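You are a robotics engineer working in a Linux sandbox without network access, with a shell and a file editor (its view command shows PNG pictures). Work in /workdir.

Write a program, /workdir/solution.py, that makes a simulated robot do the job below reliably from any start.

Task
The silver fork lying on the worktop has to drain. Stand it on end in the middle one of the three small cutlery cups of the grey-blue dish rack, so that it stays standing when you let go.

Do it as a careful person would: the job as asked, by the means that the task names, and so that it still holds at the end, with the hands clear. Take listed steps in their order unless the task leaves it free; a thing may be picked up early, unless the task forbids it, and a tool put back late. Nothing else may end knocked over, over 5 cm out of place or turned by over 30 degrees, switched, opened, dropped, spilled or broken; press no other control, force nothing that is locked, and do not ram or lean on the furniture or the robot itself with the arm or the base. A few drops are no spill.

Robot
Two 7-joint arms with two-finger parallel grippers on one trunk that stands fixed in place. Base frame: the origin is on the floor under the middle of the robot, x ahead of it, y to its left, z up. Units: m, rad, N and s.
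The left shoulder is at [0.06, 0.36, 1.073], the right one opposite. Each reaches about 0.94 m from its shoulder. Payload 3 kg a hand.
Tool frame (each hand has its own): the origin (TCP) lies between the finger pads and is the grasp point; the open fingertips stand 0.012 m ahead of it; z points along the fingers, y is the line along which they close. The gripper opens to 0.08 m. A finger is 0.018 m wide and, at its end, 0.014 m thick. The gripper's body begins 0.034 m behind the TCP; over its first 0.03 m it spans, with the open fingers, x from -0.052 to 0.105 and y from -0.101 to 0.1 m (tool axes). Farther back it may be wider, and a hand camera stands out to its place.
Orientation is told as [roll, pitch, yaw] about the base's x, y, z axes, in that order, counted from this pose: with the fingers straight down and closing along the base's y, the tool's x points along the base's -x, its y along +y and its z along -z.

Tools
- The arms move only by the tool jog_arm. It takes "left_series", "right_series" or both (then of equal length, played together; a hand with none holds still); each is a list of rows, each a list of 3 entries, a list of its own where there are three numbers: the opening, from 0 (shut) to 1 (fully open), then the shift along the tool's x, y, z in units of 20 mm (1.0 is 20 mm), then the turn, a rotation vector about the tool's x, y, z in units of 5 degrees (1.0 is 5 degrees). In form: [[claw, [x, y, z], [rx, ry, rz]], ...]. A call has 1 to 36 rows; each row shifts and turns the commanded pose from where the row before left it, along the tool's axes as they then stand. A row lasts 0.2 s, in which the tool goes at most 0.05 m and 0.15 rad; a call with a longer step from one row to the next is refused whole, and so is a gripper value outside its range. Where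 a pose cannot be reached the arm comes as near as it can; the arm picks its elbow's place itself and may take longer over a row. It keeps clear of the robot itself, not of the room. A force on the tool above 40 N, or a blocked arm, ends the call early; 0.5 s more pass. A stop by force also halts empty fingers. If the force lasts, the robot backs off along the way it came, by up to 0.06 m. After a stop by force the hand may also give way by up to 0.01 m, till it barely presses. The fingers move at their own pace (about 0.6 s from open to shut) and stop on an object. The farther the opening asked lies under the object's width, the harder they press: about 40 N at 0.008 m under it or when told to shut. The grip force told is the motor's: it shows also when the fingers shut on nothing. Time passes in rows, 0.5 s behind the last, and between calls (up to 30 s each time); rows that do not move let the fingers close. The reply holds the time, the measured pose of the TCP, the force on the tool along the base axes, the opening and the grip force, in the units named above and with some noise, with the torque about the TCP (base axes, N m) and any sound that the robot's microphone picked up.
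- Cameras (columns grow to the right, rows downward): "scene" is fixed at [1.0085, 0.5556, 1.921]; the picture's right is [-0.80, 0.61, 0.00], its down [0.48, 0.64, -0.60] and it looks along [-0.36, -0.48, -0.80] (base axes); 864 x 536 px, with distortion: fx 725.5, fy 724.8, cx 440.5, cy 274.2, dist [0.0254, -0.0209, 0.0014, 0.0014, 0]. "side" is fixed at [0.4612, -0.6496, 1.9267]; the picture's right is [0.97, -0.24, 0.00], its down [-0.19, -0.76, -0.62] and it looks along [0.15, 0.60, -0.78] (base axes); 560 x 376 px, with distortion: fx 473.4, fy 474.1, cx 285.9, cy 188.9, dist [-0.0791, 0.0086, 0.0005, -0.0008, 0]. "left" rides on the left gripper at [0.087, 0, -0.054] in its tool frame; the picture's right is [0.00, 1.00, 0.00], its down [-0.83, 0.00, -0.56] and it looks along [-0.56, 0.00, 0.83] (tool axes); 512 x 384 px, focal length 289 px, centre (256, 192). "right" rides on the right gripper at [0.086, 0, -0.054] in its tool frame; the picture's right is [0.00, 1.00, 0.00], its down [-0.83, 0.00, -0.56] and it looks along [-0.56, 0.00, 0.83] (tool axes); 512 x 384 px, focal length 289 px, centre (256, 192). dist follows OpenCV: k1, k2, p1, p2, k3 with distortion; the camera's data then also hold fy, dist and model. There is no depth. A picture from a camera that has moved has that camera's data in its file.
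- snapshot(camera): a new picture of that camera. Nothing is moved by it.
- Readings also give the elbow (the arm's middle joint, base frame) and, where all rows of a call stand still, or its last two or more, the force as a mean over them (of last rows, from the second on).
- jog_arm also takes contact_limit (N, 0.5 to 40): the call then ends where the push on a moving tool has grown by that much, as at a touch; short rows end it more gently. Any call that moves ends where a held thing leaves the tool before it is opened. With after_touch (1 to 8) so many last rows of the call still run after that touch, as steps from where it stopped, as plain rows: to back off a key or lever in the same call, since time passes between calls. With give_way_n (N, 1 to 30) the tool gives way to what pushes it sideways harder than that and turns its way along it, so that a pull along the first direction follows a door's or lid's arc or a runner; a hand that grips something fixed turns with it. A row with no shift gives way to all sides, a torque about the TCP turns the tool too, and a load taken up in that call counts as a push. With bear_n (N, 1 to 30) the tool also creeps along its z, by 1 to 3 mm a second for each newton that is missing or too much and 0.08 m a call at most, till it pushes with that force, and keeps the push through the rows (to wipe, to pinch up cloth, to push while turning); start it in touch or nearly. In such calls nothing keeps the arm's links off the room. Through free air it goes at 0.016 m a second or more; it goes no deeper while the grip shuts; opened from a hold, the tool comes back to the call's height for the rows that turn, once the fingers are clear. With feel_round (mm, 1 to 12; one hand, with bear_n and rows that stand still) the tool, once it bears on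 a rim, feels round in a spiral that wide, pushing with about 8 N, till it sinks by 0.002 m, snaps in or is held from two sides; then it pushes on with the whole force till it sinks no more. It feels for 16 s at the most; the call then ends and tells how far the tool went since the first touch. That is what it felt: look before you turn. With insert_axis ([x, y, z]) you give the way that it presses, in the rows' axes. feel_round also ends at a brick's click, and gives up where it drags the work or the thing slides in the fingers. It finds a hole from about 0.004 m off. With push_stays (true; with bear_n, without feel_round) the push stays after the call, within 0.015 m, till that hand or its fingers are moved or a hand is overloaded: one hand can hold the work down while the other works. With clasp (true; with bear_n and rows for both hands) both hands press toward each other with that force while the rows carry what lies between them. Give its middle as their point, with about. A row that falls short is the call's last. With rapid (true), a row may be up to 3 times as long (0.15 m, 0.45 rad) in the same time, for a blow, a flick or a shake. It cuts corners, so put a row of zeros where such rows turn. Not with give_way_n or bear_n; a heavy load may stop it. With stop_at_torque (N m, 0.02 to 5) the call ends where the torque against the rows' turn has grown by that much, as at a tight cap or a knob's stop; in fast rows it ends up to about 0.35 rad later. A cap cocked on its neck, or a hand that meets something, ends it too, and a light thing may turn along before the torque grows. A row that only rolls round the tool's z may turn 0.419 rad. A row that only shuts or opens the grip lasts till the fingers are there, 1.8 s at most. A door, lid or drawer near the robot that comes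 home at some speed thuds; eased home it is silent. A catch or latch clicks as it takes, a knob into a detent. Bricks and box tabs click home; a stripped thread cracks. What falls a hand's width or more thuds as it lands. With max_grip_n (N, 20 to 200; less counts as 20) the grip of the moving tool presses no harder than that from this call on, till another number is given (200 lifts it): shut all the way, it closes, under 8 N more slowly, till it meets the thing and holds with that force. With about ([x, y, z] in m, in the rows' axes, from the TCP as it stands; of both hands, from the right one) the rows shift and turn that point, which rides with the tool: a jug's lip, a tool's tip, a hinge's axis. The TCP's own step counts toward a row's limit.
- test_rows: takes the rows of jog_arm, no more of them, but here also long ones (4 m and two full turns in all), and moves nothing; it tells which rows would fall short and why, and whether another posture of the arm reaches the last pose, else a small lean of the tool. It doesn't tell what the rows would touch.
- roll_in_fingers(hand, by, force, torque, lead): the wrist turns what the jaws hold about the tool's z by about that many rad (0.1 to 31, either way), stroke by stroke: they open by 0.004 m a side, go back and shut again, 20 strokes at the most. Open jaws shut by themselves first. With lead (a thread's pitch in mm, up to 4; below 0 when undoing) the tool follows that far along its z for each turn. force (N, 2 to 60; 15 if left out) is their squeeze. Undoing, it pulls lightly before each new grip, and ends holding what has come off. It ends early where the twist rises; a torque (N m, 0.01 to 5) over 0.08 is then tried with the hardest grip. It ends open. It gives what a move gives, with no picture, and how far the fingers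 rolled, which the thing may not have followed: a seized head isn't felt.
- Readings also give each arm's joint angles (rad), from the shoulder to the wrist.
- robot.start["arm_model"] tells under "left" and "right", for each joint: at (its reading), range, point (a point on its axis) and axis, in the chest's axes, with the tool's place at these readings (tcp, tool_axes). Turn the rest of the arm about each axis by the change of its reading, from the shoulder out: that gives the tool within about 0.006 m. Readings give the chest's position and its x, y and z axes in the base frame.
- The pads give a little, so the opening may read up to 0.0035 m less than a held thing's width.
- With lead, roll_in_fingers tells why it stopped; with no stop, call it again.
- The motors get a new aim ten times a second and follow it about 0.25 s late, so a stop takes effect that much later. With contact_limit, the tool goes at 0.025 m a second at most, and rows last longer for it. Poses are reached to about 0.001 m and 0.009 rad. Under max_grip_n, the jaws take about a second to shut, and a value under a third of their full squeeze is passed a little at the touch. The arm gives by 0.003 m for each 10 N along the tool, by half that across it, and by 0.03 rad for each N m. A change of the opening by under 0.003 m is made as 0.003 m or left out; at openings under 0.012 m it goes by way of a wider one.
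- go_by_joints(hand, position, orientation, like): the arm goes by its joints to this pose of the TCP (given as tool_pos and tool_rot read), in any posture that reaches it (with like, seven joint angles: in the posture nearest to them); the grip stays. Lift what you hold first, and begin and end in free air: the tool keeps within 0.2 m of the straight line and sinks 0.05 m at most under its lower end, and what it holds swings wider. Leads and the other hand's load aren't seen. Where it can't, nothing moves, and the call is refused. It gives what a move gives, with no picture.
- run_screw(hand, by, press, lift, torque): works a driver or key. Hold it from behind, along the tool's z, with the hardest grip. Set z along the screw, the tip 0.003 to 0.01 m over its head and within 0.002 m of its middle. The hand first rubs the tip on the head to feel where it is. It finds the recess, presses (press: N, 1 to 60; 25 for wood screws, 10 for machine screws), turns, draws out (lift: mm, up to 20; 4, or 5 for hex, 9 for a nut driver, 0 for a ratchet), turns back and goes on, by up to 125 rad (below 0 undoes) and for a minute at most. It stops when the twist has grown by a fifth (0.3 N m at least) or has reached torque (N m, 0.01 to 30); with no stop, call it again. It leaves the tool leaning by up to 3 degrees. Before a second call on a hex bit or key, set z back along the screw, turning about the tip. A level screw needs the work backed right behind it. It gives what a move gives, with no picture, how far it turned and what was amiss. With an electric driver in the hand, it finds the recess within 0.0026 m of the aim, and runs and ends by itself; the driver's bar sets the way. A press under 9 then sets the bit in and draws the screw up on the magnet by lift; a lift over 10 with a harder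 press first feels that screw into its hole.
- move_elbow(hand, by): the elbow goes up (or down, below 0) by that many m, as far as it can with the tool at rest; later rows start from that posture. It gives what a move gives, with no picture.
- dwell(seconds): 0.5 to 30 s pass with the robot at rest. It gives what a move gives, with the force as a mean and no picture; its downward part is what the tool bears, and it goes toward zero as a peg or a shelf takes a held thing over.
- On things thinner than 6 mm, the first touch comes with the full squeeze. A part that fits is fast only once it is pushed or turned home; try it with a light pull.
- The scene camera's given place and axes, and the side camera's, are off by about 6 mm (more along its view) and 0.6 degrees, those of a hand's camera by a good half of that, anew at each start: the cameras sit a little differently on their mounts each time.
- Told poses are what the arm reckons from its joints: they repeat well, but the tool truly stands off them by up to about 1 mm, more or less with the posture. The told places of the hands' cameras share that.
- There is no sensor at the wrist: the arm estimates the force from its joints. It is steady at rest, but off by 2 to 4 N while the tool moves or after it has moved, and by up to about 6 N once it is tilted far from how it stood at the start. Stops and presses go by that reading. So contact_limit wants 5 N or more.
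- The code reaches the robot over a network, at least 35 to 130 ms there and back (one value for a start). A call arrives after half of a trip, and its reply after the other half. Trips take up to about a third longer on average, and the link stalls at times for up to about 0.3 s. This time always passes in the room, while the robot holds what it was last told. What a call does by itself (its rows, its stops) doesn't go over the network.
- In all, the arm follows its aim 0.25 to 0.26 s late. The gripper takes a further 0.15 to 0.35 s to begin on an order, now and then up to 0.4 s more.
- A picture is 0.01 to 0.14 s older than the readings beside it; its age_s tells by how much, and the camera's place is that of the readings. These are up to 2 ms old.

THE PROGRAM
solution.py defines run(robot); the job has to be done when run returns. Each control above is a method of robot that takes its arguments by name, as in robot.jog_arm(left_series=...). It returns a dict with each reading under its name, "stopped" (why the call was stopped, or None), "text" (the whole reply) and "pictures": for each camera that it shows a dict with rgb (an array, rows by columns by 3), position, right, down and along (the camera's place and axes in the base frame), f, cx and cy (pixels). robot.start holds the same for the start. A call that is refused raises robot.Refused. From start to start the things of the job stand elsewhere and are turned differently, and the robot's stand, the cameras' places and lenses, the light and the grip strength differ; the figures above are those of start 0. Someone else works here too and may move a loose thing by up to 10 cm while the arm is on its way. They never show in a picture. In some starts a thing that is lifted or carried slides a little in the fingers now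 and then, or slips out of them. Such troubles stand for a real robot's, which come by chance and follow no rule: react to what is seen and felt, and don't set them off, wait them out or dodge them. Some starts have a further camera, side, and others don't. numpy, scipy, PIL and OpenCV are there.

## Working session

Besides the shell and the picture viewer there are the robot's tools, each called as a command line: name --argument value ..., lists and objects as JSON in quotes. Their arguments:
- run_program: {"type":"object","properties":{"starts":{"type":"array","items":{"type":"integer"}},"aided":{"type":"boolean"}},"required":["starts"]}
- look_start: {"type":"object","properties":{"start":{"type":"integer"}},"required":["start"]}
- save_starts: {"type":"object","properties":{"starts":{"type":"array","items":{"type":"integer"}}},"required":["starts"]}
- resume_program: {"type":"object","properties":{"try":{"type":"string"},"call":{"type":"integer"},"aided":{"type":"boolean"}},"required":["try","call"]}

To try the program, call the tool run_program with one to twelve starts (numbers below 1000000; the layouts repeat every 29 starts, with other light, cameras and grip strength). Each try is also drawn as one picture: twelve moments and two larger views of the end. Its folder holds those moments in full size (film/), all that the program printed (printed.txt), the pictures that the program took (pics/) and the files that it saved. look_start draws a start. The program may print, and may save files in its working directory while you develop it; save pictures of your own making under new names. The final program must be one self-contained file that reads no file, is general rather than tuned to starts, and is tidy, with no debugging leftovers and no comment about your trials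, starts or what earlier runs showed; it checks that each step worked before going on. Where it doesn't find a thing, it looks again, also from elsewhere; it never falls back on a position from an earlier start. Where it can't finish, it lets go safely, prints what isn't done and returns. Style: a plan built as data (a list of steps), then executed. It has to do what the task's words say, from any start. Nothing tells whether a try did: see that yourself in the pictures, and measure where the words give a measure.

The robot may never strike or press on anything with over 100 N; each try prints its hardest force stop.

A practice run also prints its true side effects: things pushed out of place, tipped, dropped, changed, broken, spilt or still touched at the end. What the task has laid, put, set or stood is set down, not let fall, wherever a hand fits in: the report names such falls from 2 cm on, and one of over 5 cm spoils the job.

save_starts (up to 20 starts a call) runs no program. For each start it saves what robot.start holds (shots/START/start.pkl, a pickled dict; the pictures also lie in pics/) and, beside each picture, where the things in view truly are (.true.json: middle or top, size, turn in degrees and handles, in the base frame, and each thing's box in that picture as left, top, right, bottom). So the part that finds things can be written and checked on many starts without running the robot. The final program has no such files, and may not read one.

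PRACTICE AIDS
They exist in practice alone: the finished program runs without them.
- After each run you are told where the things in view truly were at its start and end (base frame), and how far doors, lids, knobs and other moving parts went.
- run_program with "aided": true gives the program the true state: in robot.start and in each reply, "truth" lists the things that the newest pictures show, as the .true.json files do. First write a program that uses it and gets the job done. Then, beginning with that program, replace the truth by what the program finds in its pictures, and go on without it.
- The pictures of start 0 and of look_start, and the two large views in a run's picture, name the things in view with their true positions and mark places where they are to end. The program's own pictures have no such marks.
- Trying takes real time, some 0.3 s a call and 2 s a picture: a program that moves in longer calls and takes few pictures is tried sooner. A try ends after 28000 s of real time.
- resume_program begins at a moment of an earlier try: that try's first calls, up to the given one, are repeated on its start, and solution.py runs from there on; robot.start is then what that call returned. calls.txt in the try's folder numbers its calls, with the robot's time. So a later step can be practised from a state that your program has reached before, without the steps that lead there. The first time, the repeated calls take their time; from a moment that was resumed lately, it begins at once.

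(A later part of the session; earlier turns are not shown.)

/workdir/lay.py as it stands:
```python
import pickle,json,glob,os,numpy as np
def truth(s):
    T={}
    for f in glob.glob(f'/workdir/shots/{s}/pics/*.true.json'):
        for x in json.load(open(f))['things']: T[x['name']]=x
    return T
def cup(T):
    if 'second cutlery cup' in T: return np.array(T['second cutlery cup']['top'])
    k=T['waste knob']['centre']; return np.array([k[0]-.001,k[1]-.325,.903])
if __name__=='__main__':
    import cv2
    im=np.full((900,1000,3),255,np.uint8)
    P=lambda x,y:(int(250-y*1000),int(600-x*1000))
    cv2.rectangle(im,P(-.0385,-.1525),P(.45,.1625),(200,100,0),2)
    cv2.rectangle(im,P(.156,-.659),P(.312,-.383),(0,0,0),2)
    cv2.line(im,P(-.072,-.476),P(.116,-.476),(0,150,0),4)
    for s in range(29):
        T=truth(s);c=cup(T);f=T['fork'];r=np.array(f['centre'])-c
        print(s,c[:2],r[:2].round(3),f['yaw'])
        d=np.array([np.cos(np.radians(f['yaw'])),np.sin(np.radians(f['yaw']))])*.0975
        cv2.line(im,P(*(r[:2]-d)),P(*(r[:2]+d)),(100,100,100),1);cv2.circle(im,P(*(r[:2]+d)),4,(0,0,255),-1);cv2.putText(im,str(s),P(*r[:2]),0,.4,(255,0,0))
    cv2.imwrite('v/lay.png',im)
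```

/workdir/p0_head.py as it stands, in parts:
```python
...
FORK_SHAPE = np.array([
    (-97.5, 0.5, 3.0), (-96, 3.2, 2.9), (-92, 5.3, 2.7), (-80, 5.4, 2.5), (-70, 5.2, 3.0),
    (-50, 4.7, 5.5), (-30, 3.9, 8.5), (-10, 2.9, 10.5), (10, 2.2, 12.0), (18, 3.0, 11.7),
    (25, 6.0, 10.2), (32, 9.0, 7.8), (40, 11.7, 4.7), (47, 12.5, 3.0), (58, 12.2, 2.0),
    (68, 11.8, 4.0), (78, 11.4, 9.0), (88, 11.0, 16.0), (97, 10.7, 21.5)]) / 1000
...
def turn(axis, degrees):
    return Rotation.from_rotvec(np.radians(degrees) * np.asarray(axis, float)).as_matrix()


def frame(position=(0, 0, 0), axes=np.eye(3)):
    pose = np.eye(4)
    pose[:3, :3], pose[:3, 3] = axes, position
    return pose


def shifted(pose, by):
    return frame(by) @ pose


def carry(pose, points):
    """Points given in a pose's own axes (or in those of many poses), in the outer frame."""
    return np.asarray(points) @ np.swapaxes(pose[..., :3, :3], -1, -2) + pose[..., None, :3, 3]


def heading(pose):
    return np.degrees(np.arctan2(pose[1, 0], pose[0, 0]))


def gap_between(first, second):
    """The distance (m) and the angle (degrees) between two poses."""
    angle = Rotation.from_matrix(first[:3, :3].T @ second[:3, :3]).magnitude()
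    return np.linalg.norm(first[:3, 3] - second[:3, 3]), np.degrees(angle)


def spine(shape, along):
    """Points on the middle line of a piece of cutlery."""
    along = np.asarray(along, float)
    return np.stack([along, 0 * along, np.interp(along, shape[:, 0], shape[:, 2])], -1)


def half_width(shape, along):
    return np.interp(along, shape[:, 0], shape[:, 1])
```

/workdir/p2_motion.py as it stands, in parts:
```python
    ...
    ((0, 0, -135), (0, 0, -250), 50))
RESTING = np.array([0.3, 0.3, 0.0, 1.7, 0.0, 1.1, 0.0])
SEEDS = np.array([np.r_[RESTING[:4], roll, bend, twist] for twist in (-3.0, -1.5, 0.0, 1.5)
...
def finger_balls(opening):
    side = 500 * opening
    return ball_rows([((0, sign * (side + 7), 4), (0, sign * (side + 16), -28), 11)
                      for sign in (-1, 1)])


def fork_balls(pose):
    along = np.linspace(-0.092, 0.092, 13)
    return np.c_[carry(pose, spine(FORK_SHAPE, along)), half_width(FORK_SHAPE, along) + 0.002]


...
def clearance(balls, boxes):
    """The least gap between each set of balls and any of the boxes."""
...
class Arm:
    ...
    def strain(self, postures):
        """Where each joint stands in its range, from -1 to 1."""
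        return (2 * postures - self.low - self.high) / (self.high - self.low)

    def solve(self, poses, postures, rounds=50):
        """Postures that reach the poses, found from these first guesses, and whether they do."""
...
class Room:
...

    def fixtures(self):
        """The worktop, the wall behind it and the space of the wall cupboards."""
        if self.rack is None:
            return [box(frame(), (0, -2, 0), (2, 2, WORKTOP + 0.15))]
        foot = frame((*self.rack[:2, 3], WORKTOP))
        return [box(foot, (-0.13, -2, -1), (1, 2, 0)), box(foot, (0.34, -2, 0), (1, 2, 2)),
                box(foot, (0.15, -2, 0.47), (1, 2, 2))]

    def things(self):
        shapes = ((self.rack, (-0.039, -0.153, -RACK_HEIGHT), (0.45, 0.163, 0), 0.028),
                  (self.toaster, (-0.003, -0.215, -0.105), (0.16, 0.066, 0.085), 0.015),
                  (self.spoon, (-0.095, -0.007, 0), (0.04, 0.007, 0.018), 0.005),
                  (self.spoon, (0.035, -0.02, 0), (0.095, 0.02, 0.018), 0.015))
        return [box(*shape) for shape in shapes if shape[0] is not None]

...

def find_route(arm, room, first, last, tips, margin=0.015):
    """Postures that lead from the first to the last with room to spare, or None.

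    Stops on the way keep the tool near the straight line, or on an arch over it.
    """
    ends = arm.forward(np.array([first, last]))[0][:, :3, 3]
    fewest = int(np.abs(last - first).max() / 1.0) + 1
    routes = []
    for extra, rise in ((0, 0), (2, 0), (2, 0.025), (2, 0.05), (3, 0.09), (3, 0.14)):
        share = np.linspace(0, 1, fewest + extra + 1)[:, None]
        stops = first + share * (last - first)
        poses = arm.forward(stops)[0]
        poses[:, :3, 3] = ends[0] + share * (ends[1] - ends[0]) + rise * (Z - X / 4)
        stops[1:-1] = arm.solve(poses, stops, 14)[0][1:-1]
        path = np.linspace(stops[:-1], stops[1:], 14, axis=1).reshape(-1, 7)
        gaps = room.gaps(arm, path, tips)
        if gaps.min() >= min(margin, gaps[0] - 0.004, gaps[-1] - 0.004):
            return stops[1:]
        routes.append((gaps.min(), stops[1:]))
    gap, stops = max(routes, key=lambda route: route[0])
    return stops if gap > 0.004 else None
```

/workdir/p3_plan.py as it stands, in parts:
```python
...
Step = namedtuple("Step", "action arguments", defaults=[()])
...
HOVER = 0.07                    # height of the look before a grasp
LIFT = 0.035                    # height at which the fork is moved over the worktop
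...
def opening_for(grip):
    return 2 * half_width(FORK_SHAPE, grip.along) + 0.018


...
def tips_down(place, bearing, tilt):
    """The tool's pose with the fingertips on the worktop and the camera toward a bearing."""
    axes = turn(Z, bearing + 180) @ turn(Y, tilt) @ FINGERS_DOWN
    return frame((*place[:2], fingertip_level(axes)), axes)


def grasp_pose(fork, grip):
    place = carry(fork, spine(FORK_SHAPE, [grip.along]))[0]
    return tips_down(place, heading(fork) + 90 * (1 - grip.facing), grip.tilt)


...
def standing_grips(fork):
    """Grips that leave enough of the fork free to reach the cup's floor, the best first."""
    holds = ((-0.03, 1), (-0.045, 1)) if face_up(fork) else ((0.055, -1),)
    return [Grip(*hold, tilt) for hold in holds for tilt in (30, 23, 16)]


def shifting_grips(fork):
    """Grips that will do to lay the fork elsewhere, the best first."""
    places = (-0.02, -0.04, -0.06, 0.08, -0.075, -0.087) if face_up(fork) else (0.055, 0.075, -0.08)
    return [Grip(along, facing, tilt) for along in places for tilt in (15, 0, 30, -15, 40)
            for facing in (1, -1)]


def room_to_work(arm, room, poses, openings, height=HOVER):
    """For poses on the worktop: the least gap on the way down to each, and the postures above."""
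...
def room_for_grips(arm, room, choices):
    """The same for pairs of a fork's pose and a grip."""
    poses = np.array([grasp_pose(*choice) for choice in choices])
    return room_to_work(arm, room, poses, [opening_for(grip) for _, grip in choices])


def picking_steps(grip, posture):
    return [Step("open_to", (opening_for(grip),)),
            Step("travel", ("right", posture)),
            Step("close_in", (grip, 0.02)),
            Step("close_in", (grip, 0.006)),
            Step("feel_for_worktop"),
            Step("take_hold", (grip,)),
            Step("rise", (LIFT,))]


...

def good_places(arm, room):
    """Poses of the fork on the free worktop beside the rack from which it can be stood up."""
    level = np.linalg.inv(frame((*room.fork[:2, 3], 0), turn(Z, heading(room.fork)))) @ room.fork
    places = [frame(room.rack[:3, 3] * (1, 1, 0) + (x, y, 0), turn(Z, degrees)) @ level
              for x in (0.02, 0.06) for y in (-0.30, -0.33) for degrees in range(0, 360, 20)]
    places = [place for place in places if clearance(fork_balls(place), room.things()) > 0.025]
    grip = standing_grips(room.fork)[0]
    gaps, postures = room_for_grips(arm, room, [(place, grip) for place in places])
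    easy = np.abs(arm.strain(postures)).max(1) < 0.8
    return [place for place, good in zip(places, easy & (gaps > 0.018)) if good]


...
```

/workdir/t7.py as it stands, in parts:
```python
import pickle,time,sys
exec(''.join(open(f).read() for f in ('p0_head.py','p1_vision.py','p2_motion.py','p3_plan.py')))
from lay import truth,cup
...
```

```bash
cd /workdir && python - <<'EOF'
p=open('p3_plan.py').read()
i=p.index('def good_places')
p=p[:i]+'''def better_places(arm, room):
    """Poses of the fork on the free worktop; first those from which it can be stood up."""
    level = np.linalg.inv(frame((*room.fork[:2, 3], 0), turn(Z, heading(room.fork)))) @ room.fork
    places = [frame(room.free_spot() + (x, y, 0), turn(Z, heading(room.fork) + degrees)) @ level
              for degrees in sorted(range(-180, 180, 20), key=abs)
              for x in (-0.01, 0.03) for y in (0.015, -0.015)]
    places = [place for place in places if clearance(fork_balls(place), room.things()) > 0.025]
    grip = standing_grips(room.fork)[0]
    gaps, postures = room_for_grips(arm, room, [(place, grip) for place in places])
    good = (gaps > 0.018) & (np.abs(arm.strain(postures)).max(1) < 0.8)
    nearer = [place for place in places[:24] if gap_between(place, room.fork)[0] > 0.07]
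    return list(itertools.compress(places, good)) + nearer


def shifting_plan(arm, room):
    """Steps that lay the fork where the hand has room to take it well, if it can be gripped."""
    grips, places = shifting_grips(room.fork), better_places(arm, room)
    gaps, postures = room_for_grips(arm, room, [(room.fork, grip) for grip in grips])
    for index in ranked(gaps)[:6] if places else ():
        grip, grasp = grips[index], grasp_pose(room.fork, grips[index])
        tips = np.vstack([finger_balls(0.01), fork_balls(np.linalg.inv(grasp) @ room.fork)])
        first = arm.solve(shifted(grasp, LIFT * Z), postures[[index]])[0][0]
        poses = np.array([grasp_pose(place, grip) for place in places])
        there, lasts = room_to_work(arm, room, poses, [opening_for(grip)] * len(poses), LIFT)
        for last in lasts[(there > 0.008) & (np.abs(lasts - first).max(1) < 3.3)][::2]:
            if find_route(arm, room, first, last, tips, RISES[:4]) is not None:
                return picking_steps(grip, postures[index]) + [
                    Step("travel", ("right", last, RISES[:4])), Step("lay_down"),
                    Step("let_go"), Step("rise", (HOVER,))]
    return None


def nudging_plan(arm, room):
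    """Steps that push the fork sideways, with shut fingers, toward the free worktop."""
    strokes = []
    for along, skew, tilt, side in itertools.product(
            (0.005, -0.06, 0.05), (0, 30, -30, 90), (15, 30, 0, -15), (90, 270)):
        point = carry(room.fork, spine(FORK_SHAPE, [along]))[0]
        off = (room.free_spot() - point) @ room.fork[:3, 1]
        way = np.copysign(1, off) * room.fork[:3, 1]
        behind = half_width(FORK_SHAPE, along) + 0.022 + 0.005 * (skew != 0)
        strokes.append([shifted(tips_down(point + run * way, heading(room.fork) + side + skew, tilt),
                                0.006 * Z) for run in (-behind, np.clip(abs(off), 0.04, 0.08) - 0.012)])
    strokes = np.array(strokes)
    gaps, postures = room_to_work(arm, room, strokes.reshape(-1, 4, 4), [0] * 2 * len(strokes))
    for index in ranked(gaps.reshape(-1, 2).min(1))[:1]:
        first, last = strokes[index]
        return [Step("open_to", (0,)), Step("travel", ("right", postures[2 * index])),
                Step("check_lying"), Step("stroke", (first,)), Step("stroke", (last,)),
                Step("stroke", (0.9 * last + 0.1 * first,)), Step("rise", (HOVER,))]
    return None
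'''
p=p.replace('''def picking_steps(''','''def ranked(gaps):
    """The choices that leave the hand room, by that room and by their own order."""
    merit = np.minimum(gaps, 0.015) - np.linspace(0, 0.006, len(gaps))
    return [index for index in np.argsort(-merit) if gaps[index] > 0.004]


def picking_steps(''')
open('p3_plan.py','w').write(p)
p=open('p2_motion.py').read()
p=p.replace('''def find_route(arm, room, first, last, tips, margin=0.015):''','''def find_route(arm, room, first, last, tips, rises=RISES):''')
p=p.replace('''    for extra, rise in ((0, 0), (2, 0), (2, 0.025), (2, 0.05), (3, 0.09), (3, 0.14)):
        share = np.linspace(0, 1, fewest + extra + 1)[:, None]''','''    for number, rise in enumerate(rises):
        share = np.linspace(0, 1, fewest + min(2 * number, 3) + 1)[:, None]''')
p=p.replace('min(margin, gaps[0]','min(0.015, gaps[0]')
p=p.replace('''RESTING = np''','''RISES = (0, 0, 0.025, 0.05, 0.09, 0.14)     # heights of the arches that a route may take
RESTING = np''')
p=p.replace('''    def fixtures(self):''','''    def free_spot(self):
        """A spot on the worktop far enough beside the rack for the hand to turn round."""
        return np.r_[self.rack[:2, 3] + (0.03, -0.315), 0]

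    def fixtures(self):''')
open('p2_motion.py','w').write(p)
EOF
(OMP_NUM_THREADS=1 python t12.py 1 200 & OMP_NUM_THREADS=1 python t12.py 2 200; wait); python -c "
import cv2,numpy as np
cv2.imwrite('/workdir/v/a.png',np.minimum(cv2.imread('/workdir/v/cov1.png'),cv2.imread('/workdir/v/cov2.png')))"; python t7.py | grep -v direct
```

```text
{'direct': 127, 'shift': 61, 'none': 5, 'nudge': 7}
{'shift': 73, 'direct': 108, 'nudge': 7, 'none': 12}
3 -12.0 shift (-0.087, 1, 30) [14.51] [ 0.55  0.28  0.16  2.02 -0.79  0.66 -1.65] to [ 0.02 -0.3 ] -12 1.5s
5 -67.0 shift (-0.02, 1, 15) [18.27] [ 0.46  0.8  -0.03  1.11 -0.25  1.26 -1.45] to [ 0.02 -0.3 ] -67 2.1s
8 -159.0 shift (0.08, 1, 15) [32.35] [0.47 0.51 0.09 1.53 0.   1.36 0.19] to [ 0.02 -0.33] -99 1.4s
9 -158.0 shift (-0.02, 1, 15) [18.75] [ 0.2   0.73 -0.05  1.18 -0.03  1.49 -0.21] to [ 0.02 -0.33] -118 1.5s
11 -23.0 shift (-0.02, -1, 15) [18.91] [0.35 0.71 0.1  1.23 0.13 1.38 0.8 ] to [ 0.02 -0.3 ] -23 1.6s
15 -171.0 shift (0.08, -1, 30) [6.8] [ 0.03  0.55  0.31  1.72 -0.53  0.41 -2.61] to [ 0.02 -0.3 ] -171 1.6s
16 -107.0 shift (-0.02, -1, 15) [16.23] [ 0.79  0.92 -0.75  1.14  0.86  1.2   1.87] to [ 0.02 -0.33] -87 1.4s
19 -162.0 shift (-0.02, 1, 0) [26.] [ 0.17  0.56 -0.05  1.5   0.03  1.08 -0.19] to [ 0.02 -0.33] -122 1.5s
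20 153.0 shift (-0.02, -1, 15) [18.58] [ 0.29  0.87  0.06  1.02 -0.27  1.08 -2.24] to [ 0.02 -0.3 ] 113 1.6s
23 -35.0 shift (-0.02, -1, 15) [20.11] [0.3  0.45 0.1  1.65 0.19 1.19 0.92] to [ 0.02 -0.33] -35 1.5s
24 177.0 shift (-0.02, -1, 15) [22.76] [ 0.09  0.49  0.25  1.69 -0.31  0.74 -2.59] to [ 0.02 -0.3 ] 177 1.4s
27 71.0 shift (0.08, 1, 15) [23.63] [ 0.86  0.81 -0.79  1.35  0.85  1.13  1.83] to [ 0.02 -0.3 ] -169 1.5s
```

View /workdir/v/a.png

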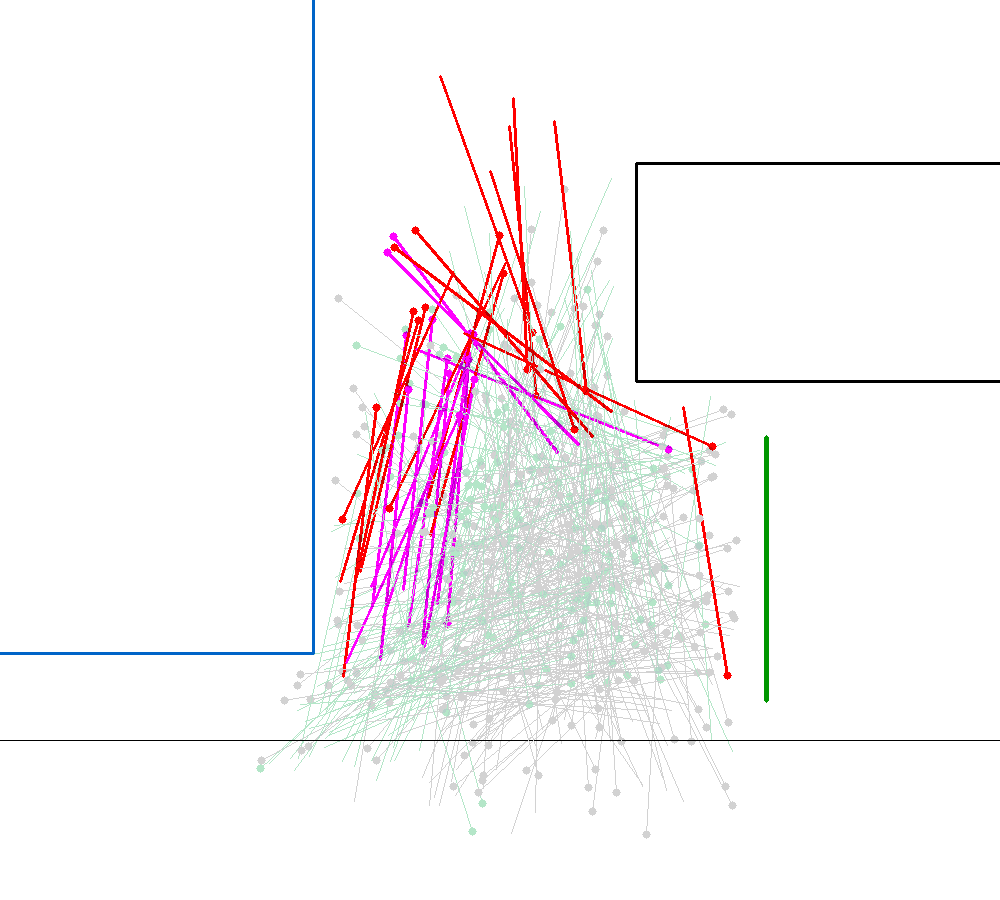

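```bash
cd /workdir && ls && cat mk.sh && cat p0_head.py p1_vision.py
```

```text
base.py
dev_log.py
dev_truth.py
ds.py
geo.py
kin.py
lay.py
mk.sh
mont.py
p0_head.py
p1_vision.py
p2_motion.py
p3_plan.py
p4_job.py
pics
runs
sh.py
shots
solution.py
start0
summ.py
t1.py
t10.py
t11.py
t12.py
t2.py
t3.py
t4.py
t5.py
t6.py
t7.py
t8.py
t9.py
v
#!/bin/bash
cd /workdir; cat p0_head.py p1_vision.py p2_motion.py p3_plan.py p4_job.py "$@" > solution.py; python -c "import ast;ast.parse(open('solution.py').read())"
"""Stand the fork on end in the middle cutlery cup of the dish rack.

The hand cameras find the rack, the toaster, the spoon and the fork by matching
their outlines to the pictures. From what is seen a plan is built, as a list of
steps, and then executed. A fork that lies badly is first nudged or turned on
the worktop. When a step's check fails, the robot looks again and plans anew.
"""
import itertools
from collections import namedtuple

import cv2
import numpy as np
from scipy.spatial.transform import Rotation

X, Y, Z = np.eye(3)
FINGERS_DOWN = np.diag([-1.0, 1.0, -1.0])
WORKTOP = 0.90                  # height of a worktop; the fingers feel for it before each grasp
RACK_HEIGHT = 0.088
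CUP_DEPTH = 0.085
LABEL_HEIGHT = 0.105            # of the middle of the yellow label on the toaster
HANDS = ("left", "right")
CAMERA_MOUNT = np.array([0.0866, 0.0, -0.053])
FULL_OPENING = 0.08
EMPTY = 0.0025                  # shut fingers that read less than this hold nothing

# Places from which the left camera looks for the rack, tried in turn.
RACK_LOOKS = ((0.52, 0.20, 1.28), (0.47, 0.10, 1.30), (0.50, 0.32, 1.30), (0.58, 0.18, 1.33))
# Views of the worktop for the right camera: place from the middle cup, bearing and dip.
WORKTOP_LOOKS = (((-0.20, -0.33, 0.26), 0, 44), ((-0.11, -0.31, 0.20), 0, 62),
                 ((-0.10, -0.42, 0.22), 35, 56))

# Shapes of the cutlery lying face up, in mm: place along it, half width, height.
FORK_SHAPE = np.array([
    (-97.5, 0.5, 3.0), (-96, 3.2, 2.9), (-92, 5.3, 2.7), (-80, 5.4, 2.5), (-70, 5.2, 3.0),
    (-50, 4.7, 5.5), (-30, 3.9, 8.5), (-10, 2.9, 10.5), (10, 2.2, 12.0), (18, 3.0, 11.7),
    (25, 6.0, 10.2), (32, 9.0, 7.8), (40, 11.7, 4.7), (47, 12.5, 3.0), (58, 12.2, 2.0),
    (68, 11.8, 4.0), (78, 11.4, 9.0), (88, 11.0, 16.0), (97, 10.7, 21.5)]) / 1000
SPOON_SHAPE = np.array([
    (-94.5, 0.5, 3.0), (-92, 4.0, 3.0), (-86, 6.0, 3.0), (-60, 5.7, 6.0), (-30, 4.7, 11.0),
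    (0, 3.4, 16.0), (20, 2.5, 17.0), (34, 2.6, 15.0), (39, 4.0, 14.0), (44, 11.0, 13.0),
    (52, 16.5, 13.0), (65, 19.5, 13.0), (78, 17.0, 13.0), (88, 11.5, 13.0),
    (94.5, 4.0, 13.0)]) / 1000


class Setback(Exception):
    """A step did not work; the robot has to look again and plan anew."""


# ---------------------------------------------------------------- geometry

def turn(axis, degrees):
    return Rotation.from_rotvec(np.radians(degrees) * np.asarray(axis, float)).as_matrix()


def frame(position=(0, 0, 0), axes=np.eye(3)):
    pose = np.eye(4)
    pose[:3, :3], pose[:3, 3] = axes, position
    return pose


def shifted(pose, by):
    return frame(by) @ pose


def carry(pose, points):
    """Points given in a pose's own axes (or in those of many poses), in the outer frame."""
    return np.asarray(points) @ np.swapaxes(pose[..., :3, :3], -1, -2) + pose[..., None, :3, 3]


def heading(pose):
    return np.degrees(np.arctan2(pose[1, 0], pose[0, 0]))


def gap_between(first, second):
    """The distance (m) and the angle (degrees) between two poses."""
    angle = Rotation.from_matrix(first[:3, :3].T @ second[:3, :3]).magnitude()
    return np.linalg.norm(first[:3, 3] - second[:3, 3]), np.degrees(angle)


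def spine(shape, along):
    """Points on the middle line of a piece of cutlery."""
    along = np.asarray(along, float)
    return np.stack([along, 0 * along, np.interp(along, shape[:, 0], shape[:, 2])], -1)


def half_width(shape, along):
    return np.interp(along, shape[:, 0], shape[:, 1])


# ---------------------------------------------------------------- vision

# Short pieces of line that a picture should show (weight above 0) or not show (below 0).
Outline = namedtuple("Outline", "points tangents weights")
Match = namedtuple("Match", "score pose")

# The edges of a fully open finger that its hand's camera sees, in mm in the tool frame.
FINGER_EDGES = (
    ((9, 40, 2.4), (9, 40, -4.7), (9, 48.9, -4.7), (9, 48.9, 10.3)),
    ((9, 40, 10.3), (9, 53.7, 10.3), (9, 53.9, -4.7), (9.5, 62.1, -15)),
    ((9, 40, -4.7), (-9, 40, -4.7), (-9, 48.5, -4.7), (-9.5, 52.2, -13.2)),
    ((9.5, 56.3, -18.6), (9, 47.6, -5.2), (-9, 48.5, -4.7)))
# The corners of a shut finger's tip and of its shank, with a little to spare.
FINGER_PARTS = [np.array([(x, y, z) for x in (-10, 10) for y, z in section]) / 1000 for section in (
    ((-1, 12), (15, 12), (15, -5), (-1, -5)), ((7, -4), (15, -4), (30, -26), (18, -26)))]


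def outline(strokes, spacing):
    """An outline from (polyline, weight) pairs."""
    points, tangents, weights = [], [], []
    for line, weight in strokes:
        run = np.r_[0, np.cumsum(np.linalg.norm(np.diff(line, axis=0), axis=1))]
        marks = np.linspace(0, run[-1], max(2, round(run[-1] / spacing) + 1))
        ends = np.stack([np.interp(marks, run, column) for column in np.transpose(line)], -1)
        steps = np.diff(ends, axis=0)
        lengths = np.linalg.norm(steps, axis=1)
        points.append(ends[:-1] + steps / 2)
        tangents.append(steps / lengths[:, None])
        weights.append(weight * lengths)
    weights = np.concatenate(weights)
    return Outline(np.vstack(points), np.vstack(tangents), weights / weights[weights > 0].sum())


def cutlery_strokes(shape, halo):
    """Both sides of a piece of cutlery, with a band free of edges around it."""
    middle, side = spine(shape, shape[:, 0]), shape[:, 1:2] * Y
    strokes = []
    for sign in (-1, 1):
        strokes.append((middle + sign * side, 1.0))
        strokes.append((middle + sign * (side + halo * Y), -0.6))
        for end, out in ((2, -X), (-1, X)):
            beyond = middle[end] + sign * side[end] + out * 0.01
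            strokes.append((np.array([beyond, beyond + out * 0.015]), -0.6))
    return strokes


def fork_outline(spacing, halo):
    strokes = cutlery_strokes(FORK_SHAPE, halo)
    along = np.linspace(0.052, 0.097, 6)
    for sign in (-1, 1):
        for root, tip in ((0.0018, 0.0023), (0.0054, 0.0043), (0.0090, 0.0088)):
            side = sign * np.linspace(root, tip, len(along))[:, None] * Y
            strokes.append((spine(FORK_SHAPE, along) + side, 0.6))
    for gap in (-0.0072, 0, 0.0072):
        strokes.append((spine(FORK_SHAPE, 0.0512) + np.outer((gap - 0.0015, gap + 0.0015), Y), 1.5))
    return outline(strokes, spacing)


def rounded_box(near, far, right, left, radius):
    corners = ((far - radius, left - radius), (near + radius, left - radius),
               (near + radius, right + radius), (far - radius, right + radius))
    line = [(x + radius * np.cos(angle), y + radius * np.sin(angle), 0)
            for quarter, (x, y) in enumerate(corners)
            for angle in (quarter + np.linspace(0, 1, 5)) * np.pi / 2]
    return np.array(line + line[:1])


def rack_outline(spacing):
    """The rim of the rack's near end, about the middle of the middle cup's mouth."""
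    strokes = [(rounded_box(-0.0235, 0.0235, right, left, 0.013), 1.0)
               for right, left in ((-0.133, -0.048), (-0.035, 0.035), (0.050, 0.138))]
    strokes.append((rounded_box(-0.036, 0.12, -0.151, 0.158, 0.028)[4:16][1:-1], 0.6))
    strokes.append((rounded_box(0.032, 0.12, -0.132, 0.141, 0.022)[4:16][1:-1], 0.6))
    return outline(strokes, spacing)


def edge_field(rgb, valid, blur):
    """For each pixel, how clearly an edge runs there, with its doubled angle as a 2-vector."""
    logs = cv2.GaussianBlur(np.log(rgb.astype(np.float32) + 16), (0, 0), blur)
    tensor = 0
    for channel in (logs.mean(2), logs[..., 0] - logs[..., 2]):
        dx, dy = (cv2.Sobel(channel, cv2.CV_32F, *order) for order in ((1, 0), (0, 1)))
        energy = dx * dx + dy * dy
        grain = np.percentile(energy[valid], 40) + 1e-4
        tensor = tensor + np.dstack([dy * dy - dx * dx, -2 * dx * dy, energy]) / grain
    return (tensor[..., :2] / (tensor[..., 2:] + 30) * valid[..., None]).astype(np.float32)


class View:
    """A picture of a hand camera, with the camera's place."""

    def __init__(self, picture, tool, mount=CAMERA_MOUNT, opening=None):
        self.rgb = np.asarray(picture["rgb"])
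        self.eye = carry(tool, [mount])[0]
        self.axes = np.array([picture[name] for name in ("right", "down", "along")])
        self.focal = picture["f"]
        self.centre = np.array([picture["cx"], picture["cy"]]) - 0.5
        self.free = np.pad(np.ones(np.array(self.rgb.shape[:2]) - 6, np.uint8), 3)
        for side in (Y, -Y) if opening is not None else ():
            for part in FINGER_PARTS:
                self.hide(carry(tool, part * (X + side + Z) + side * opening / 2))
        self.edges = edge_field(self.rgb, self.free > 0, 0.8)
        self.least = 0.75       # the share of an outline that a full score needs in view

    def hide(self, corners):
        """Leave out what a convex body with these corners covers."""
        cv2.fillConvexPoly(self.free, cv2.convexHull(self.pixels(corners).astype(np.int32)), 0)

    def pixels(self, points):
        local = (points - self.eye) @ self.axes.T
        depth = np.maximum(local[..., 2:], 1e-3)
        return (self.centre + self.focal * local[..., :2] / depth).astype(np.float32)

    def shows(self, pixels):
        return cv2.remap(self.free, pixels, None, cv2.INTER_NEAREST) > 0

    def scores(self, shape, poses, blur=0.0):
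        """How well the picture shows an outline at each of these poses, from about 0 to 1."""
        field = cv2.GaussianBlur(self.edges, (0, 0), blur) if blur else self.edges
        at = self.pixels(carry(poses, shape.points))
        run = self.pixels(carry(poses, shape.points + 0.001 * shape.tangents)) - at
        angle = 2 * np.arctan2(run[..., 1], run[..., 0])
        found = cv2.remap(field, at, None, cv2.INTER_LINEAR)
        agreement = found[..., 0] * np.cos(angle) + found[..., 1] * np.sin(angle)
        agreement = np.where(shape.weights < 0, np.maximum(agreement, 0), agreement)
        seen = self.shows(at) * shape.weights
        return (agreement * seen).sum(-1) / np.maximum(np.maximum(seen, 0).sum(-1), self.least)

    def share(self, shape, pose):
        """How much of an outline lies in the open part of the picture."""
        return self.shows(self.pixels(carry(pose[None], shape.points)))[0] @ shape.weights.clip(0)


def search(view, shape, height, area, headings, count):
    """The most likely poses of a level outline within an area (x from, x to, y from, y to)."""
    cell, pad, bins, layer = 0.002, 90, 12, 0.0045
    xs, ys = (np.arange(low - pad * cell, high + pad * cell, cell / 2)
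              for low, high in (area[:2], area[2:]))
    levels = np.round((shape.points[:, 2] - shape.points[:, 2].min()) / layer).astype(int)
    maps = {}
    for level in set(levels):
        z = height + shape.points[levels == level, 2].mean()
        plane = np.stack(np.broadcast_arrays(xs[None], ys[:, None], z), -1)
        at = view.pixels(plane)
        flat = cv2.remap(view.rgb, at, None, cv2.INTER_LINEAR, borderMode=cv2.BORDER_REPLICATE)
        field = cv2.GaussianBlur(edge_field(flat, view.shows(at), 1.0), (0, 0), 1.2)[::2, ::2]
        for k in range(bins):
            angle = 2 * np.pi * k / bins
            maps[level, k] = field @ np.float32([np.cos(angle), np.sin(angle)])
    rows, columns = (n - 2 * pad for n in field.shape[:2])
    top, top_heading = np.full((rows, columns), -1.0), np.zeros((rows, columns))
    for degrees in headings:
        axes = turn(Z, degrees)
        offsets = np.round(shape.points @ axes.T / cell).astype(int) + pad
        tangents = shape.tangents @ axes.T
        slots = np.round(np.arctan2(tangents[:, 1], tangents[:, 0]) / np.pi * bins).astype(int)
        total = np.zeros((rows, columns), np.float32)
        for (i, j, _), level, k, weight in zip(offsets, levels, slots % bins, shape.weights):
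            total = cv2.scaleAdd(maps[level, k][j:j + rows, i:i + columns], weight, total)
        top_heading[total > top] = degrees
        top = np.maximum(top, total)
    poses = []
    for _ in range(count):
        j, i = np.unravel_index(top.argmax(), top.shape)
        poses.append(frame((xs[2 * (i + pad)], ys[2 * (j + pad)], height),
                           turn(Z, top_heading[j, i])))
        top[max(0, j - 4):j + 5, max(0, i - 4):i + 5] = -1
    return poses


def displaced(pose, moves, pivot):
    """A pose moved by each row of moves: a shift and a rotation vector in its own axes."""
    steps = np.tile(np.eye(4), (len(moves), 1, 1))
    steps[:, :3, :3] = Rotation.from_rotvec(moves[:, 3:]).as_matrix()
    steps[:, :3, 3] = moves[:, :3] + pivot - steps[:, :3, :3] @ pivot
    return pose @ steps


def refine(views, shape, pose, spread, pivot=np.zeros(3), blurs=(2.5, 1.5, 1.0, 0.7, 0.5, 0, 0, 0)):
    """The best match near a pose; spread tells how far off each of its six freedoms may be."""
    random = np.random.default_rng(0)
    spread = np.asarray(spread, float)
    mean, root = np.zeros(6), np.eye(6)
    for blur in blurs:
        draws = np.vstack([mean, mean + random.normal(size=(400, 6)) @ root.T])
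        poses = displaced(pose, draws * spread, pivot)
        scores = np.mean([view.scores(shape, poses, blur) for view in views], 0)
        order = np.argsort(0.004 * (draws[:, spread > 0] ** 2).sum(1) - scores)
        mean = draws[order[0]]
        elite = draws[order[:30]] - mean
        root = np.linalg.cholesky(elite.T @ elite / len(elite) + 1e-4 * np.eye(6))
    return Match(scores[order[0]], poses[order[0]])


FORK, ROUGH_FORK = fork_outline(0.002, 0.005), fork_outline(0.008, 0.007)
SPOON = outline(cutlery_strokes(SPOON_SHAPE, 0.005), 0.002)
ROUGH_SPOON = outline(cutlery_strokes(SPOON_SHAPE, 0.007), 0.008)
RACK, ROUGH_RACK = rack_outline(0.003), rack_outline(0.012)
LABEL = outline([(rounded_box(-0.027, 0.027, -0.06, 0.06, 0.001)[:, ::-1], 1.0)], 0.003)
FINGERS = outline([(np.array(edge) * (1, sign, 1) / 1000, 1.0)
                   for edge in FINGER_EDGES for sign in (-1, 1)], 0.0015)
LEVEL_SPREAD = (0.003, 0.003, 0, 0, 0, 0.03)
FACE_DOWN = frame((0, 0, 0.0132), turn(Y, -5.2) @ turn(X, 180))


def best(matches):
    return max(matches, key=lambda match: match.score)


def sweep(views, shape, pose, reach, counts, spread, pivot=np.zeros(3)):
    """The best match on a grid of moves, which reach so far in each freedom, refined."""
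    grid = itertools.product(*(np.linspace(-far, far, n) for far, n in zip(reach, counts)))
    poses = displaced(pose, np.array(list(grid)), pivot)
    scores = np.mean([view.scores(shape, poses, 2.0) for view in views], 0)
    return refine(views, shape, poses[scores.argmax()], spread, pivot)


def camera_mount(picture, tool):
    """Where a hand's camera sits in its tool frame, as its own open fingers show it."""
    match = sweep([View(picture, tool)], FINGERS, tool, (0.012,) * 3 + (0,) * 3,
                  (17, 17, 17, 1, 1, 1), (0.001,) * 3 + (0,) * 3)
    return CAMERA_MOUNT - (np.linalg.inv(tool) @ match.pose)[:3, 3] * (match.score > 0.45)


def match_rack(view):
    guesses = search(view, ROUGH_RACK, WORKTOP + RACK_HEIGHT, (0.5, 0.95, -0.1, 0.45),
                     range(-30, 31, 2), 3)
    return best(refine([view], RACK, guess, LEVEL_SPREAD) for guess in guesses)


def match_toaster(view, area):
    """The toaster's place, told by the middle of the yellow label on its front."""
    xs, ys = np.arange(area[0], area[1], 0.003), np.arange(area[2], area[3], 0.003)
    plane = np.stack(np.broadcast_arrays(xs[None], ys[:, None], WORKTOP + LABEL_HEIGHT), -1)
    at = view.pixels(plane)
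    red, green, blue = cv2.split(cv2.remap(view.rgb, at, None, cv2.INTER_LINEAR) + np.float32(8))
    yellow = cv2.blur(np.log(np.minimum(red, 1.15 * green) / blue) * view.shows(at), (11, 35))
    guess = frame(plane[np.unravel_index(yellow.argmax(), yellow.shape)])
    return sweep([view], LABEL, guess, (0.03, 0.03, 0, 0, 0, 0.1), (21, 21, 1, 1, 1, 5),
                 LEVEL_SPREAD)


def match_spoon(view, area):
    guesses = search(view, ROUGH_SPOON, WORKTOP, area, range(0, 360, 3), 3)
    return best(refine([view], SPOON, guess, LEVEL_SPREAD) for guess in guesses)


def match_fork(view, area):
    """The fork lying anywhere in an area, face up or face down."""
    matches = []
    for side in (frame(), FACE_DOWN):
        rough = Outline(carry(side, ROUGH_FORK.points), ROUGH_FORK.tangents @ side[:3, :3].T,
                        ROUGH_FORK.weights)
        guesses = search(view, rough, WORKTOP, area, range(0, 360, 3), 3)
        matches += [refine([view], FORK, guess @ side, LEVEL_SPREAD) for guess in guesses]
    return best(matches)


def follow_lying(view, fork):
    """The fork on the worktop, near where it was."""
    return sweep([view], FORK, fork, (0.018, 0.012, 0, 0, 0, 0.12), (9, 17, 1, 1, 1, 13),
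                 (0.002, 0.001, 0, 0, 0, 0.015))


def follow_held(view, tool, in_hand):
    """The fork in the fingers, where it may have slid or swung."""
    pivot = spine(FORK_SHAPE, np.linalg.inv(in_hand)[0, 3])
    spread = (0.003, 0.001, 0.0015, 0.04, 0.04, 0.015)
    still = refine([view], FORK, tool @ in_hand, spread, pivot)
    moved = sweep([view], FORK, tool @ in_hand, (0.024, 0, 0.003, 0, 0.6, 0.05),
                  (13, 1, 3, 1, 25, 5), spread, pivot)
    return moved if moved.score > still.score + 0.02 else still


def match_standing(views, upright):
    """The part above the rim of a fork that was let go upright in the cup and may lean now."""
    free = carry(upright, FORK.points)[:, 2] > WORKTOP + RACK_HEIGHT + 0.01
    shape = Outline(FORK.points[free], FORK.tangents[free],
                    FORK.weights[free] / FORK.weights[free].clip(0).sum())
    foot = spine(FORK_SHAPE, -0.097 * np.sign(upright[2, 0]))
    return sweep(views, shape, upright, (0, 0.016, 0.008, 0, 0.35, 0.35), (1, 5, 3, 1, 25, 25),
                 (0.003, 0.003, 0.003, 0.2, 0.02, 0.02), foot)
```

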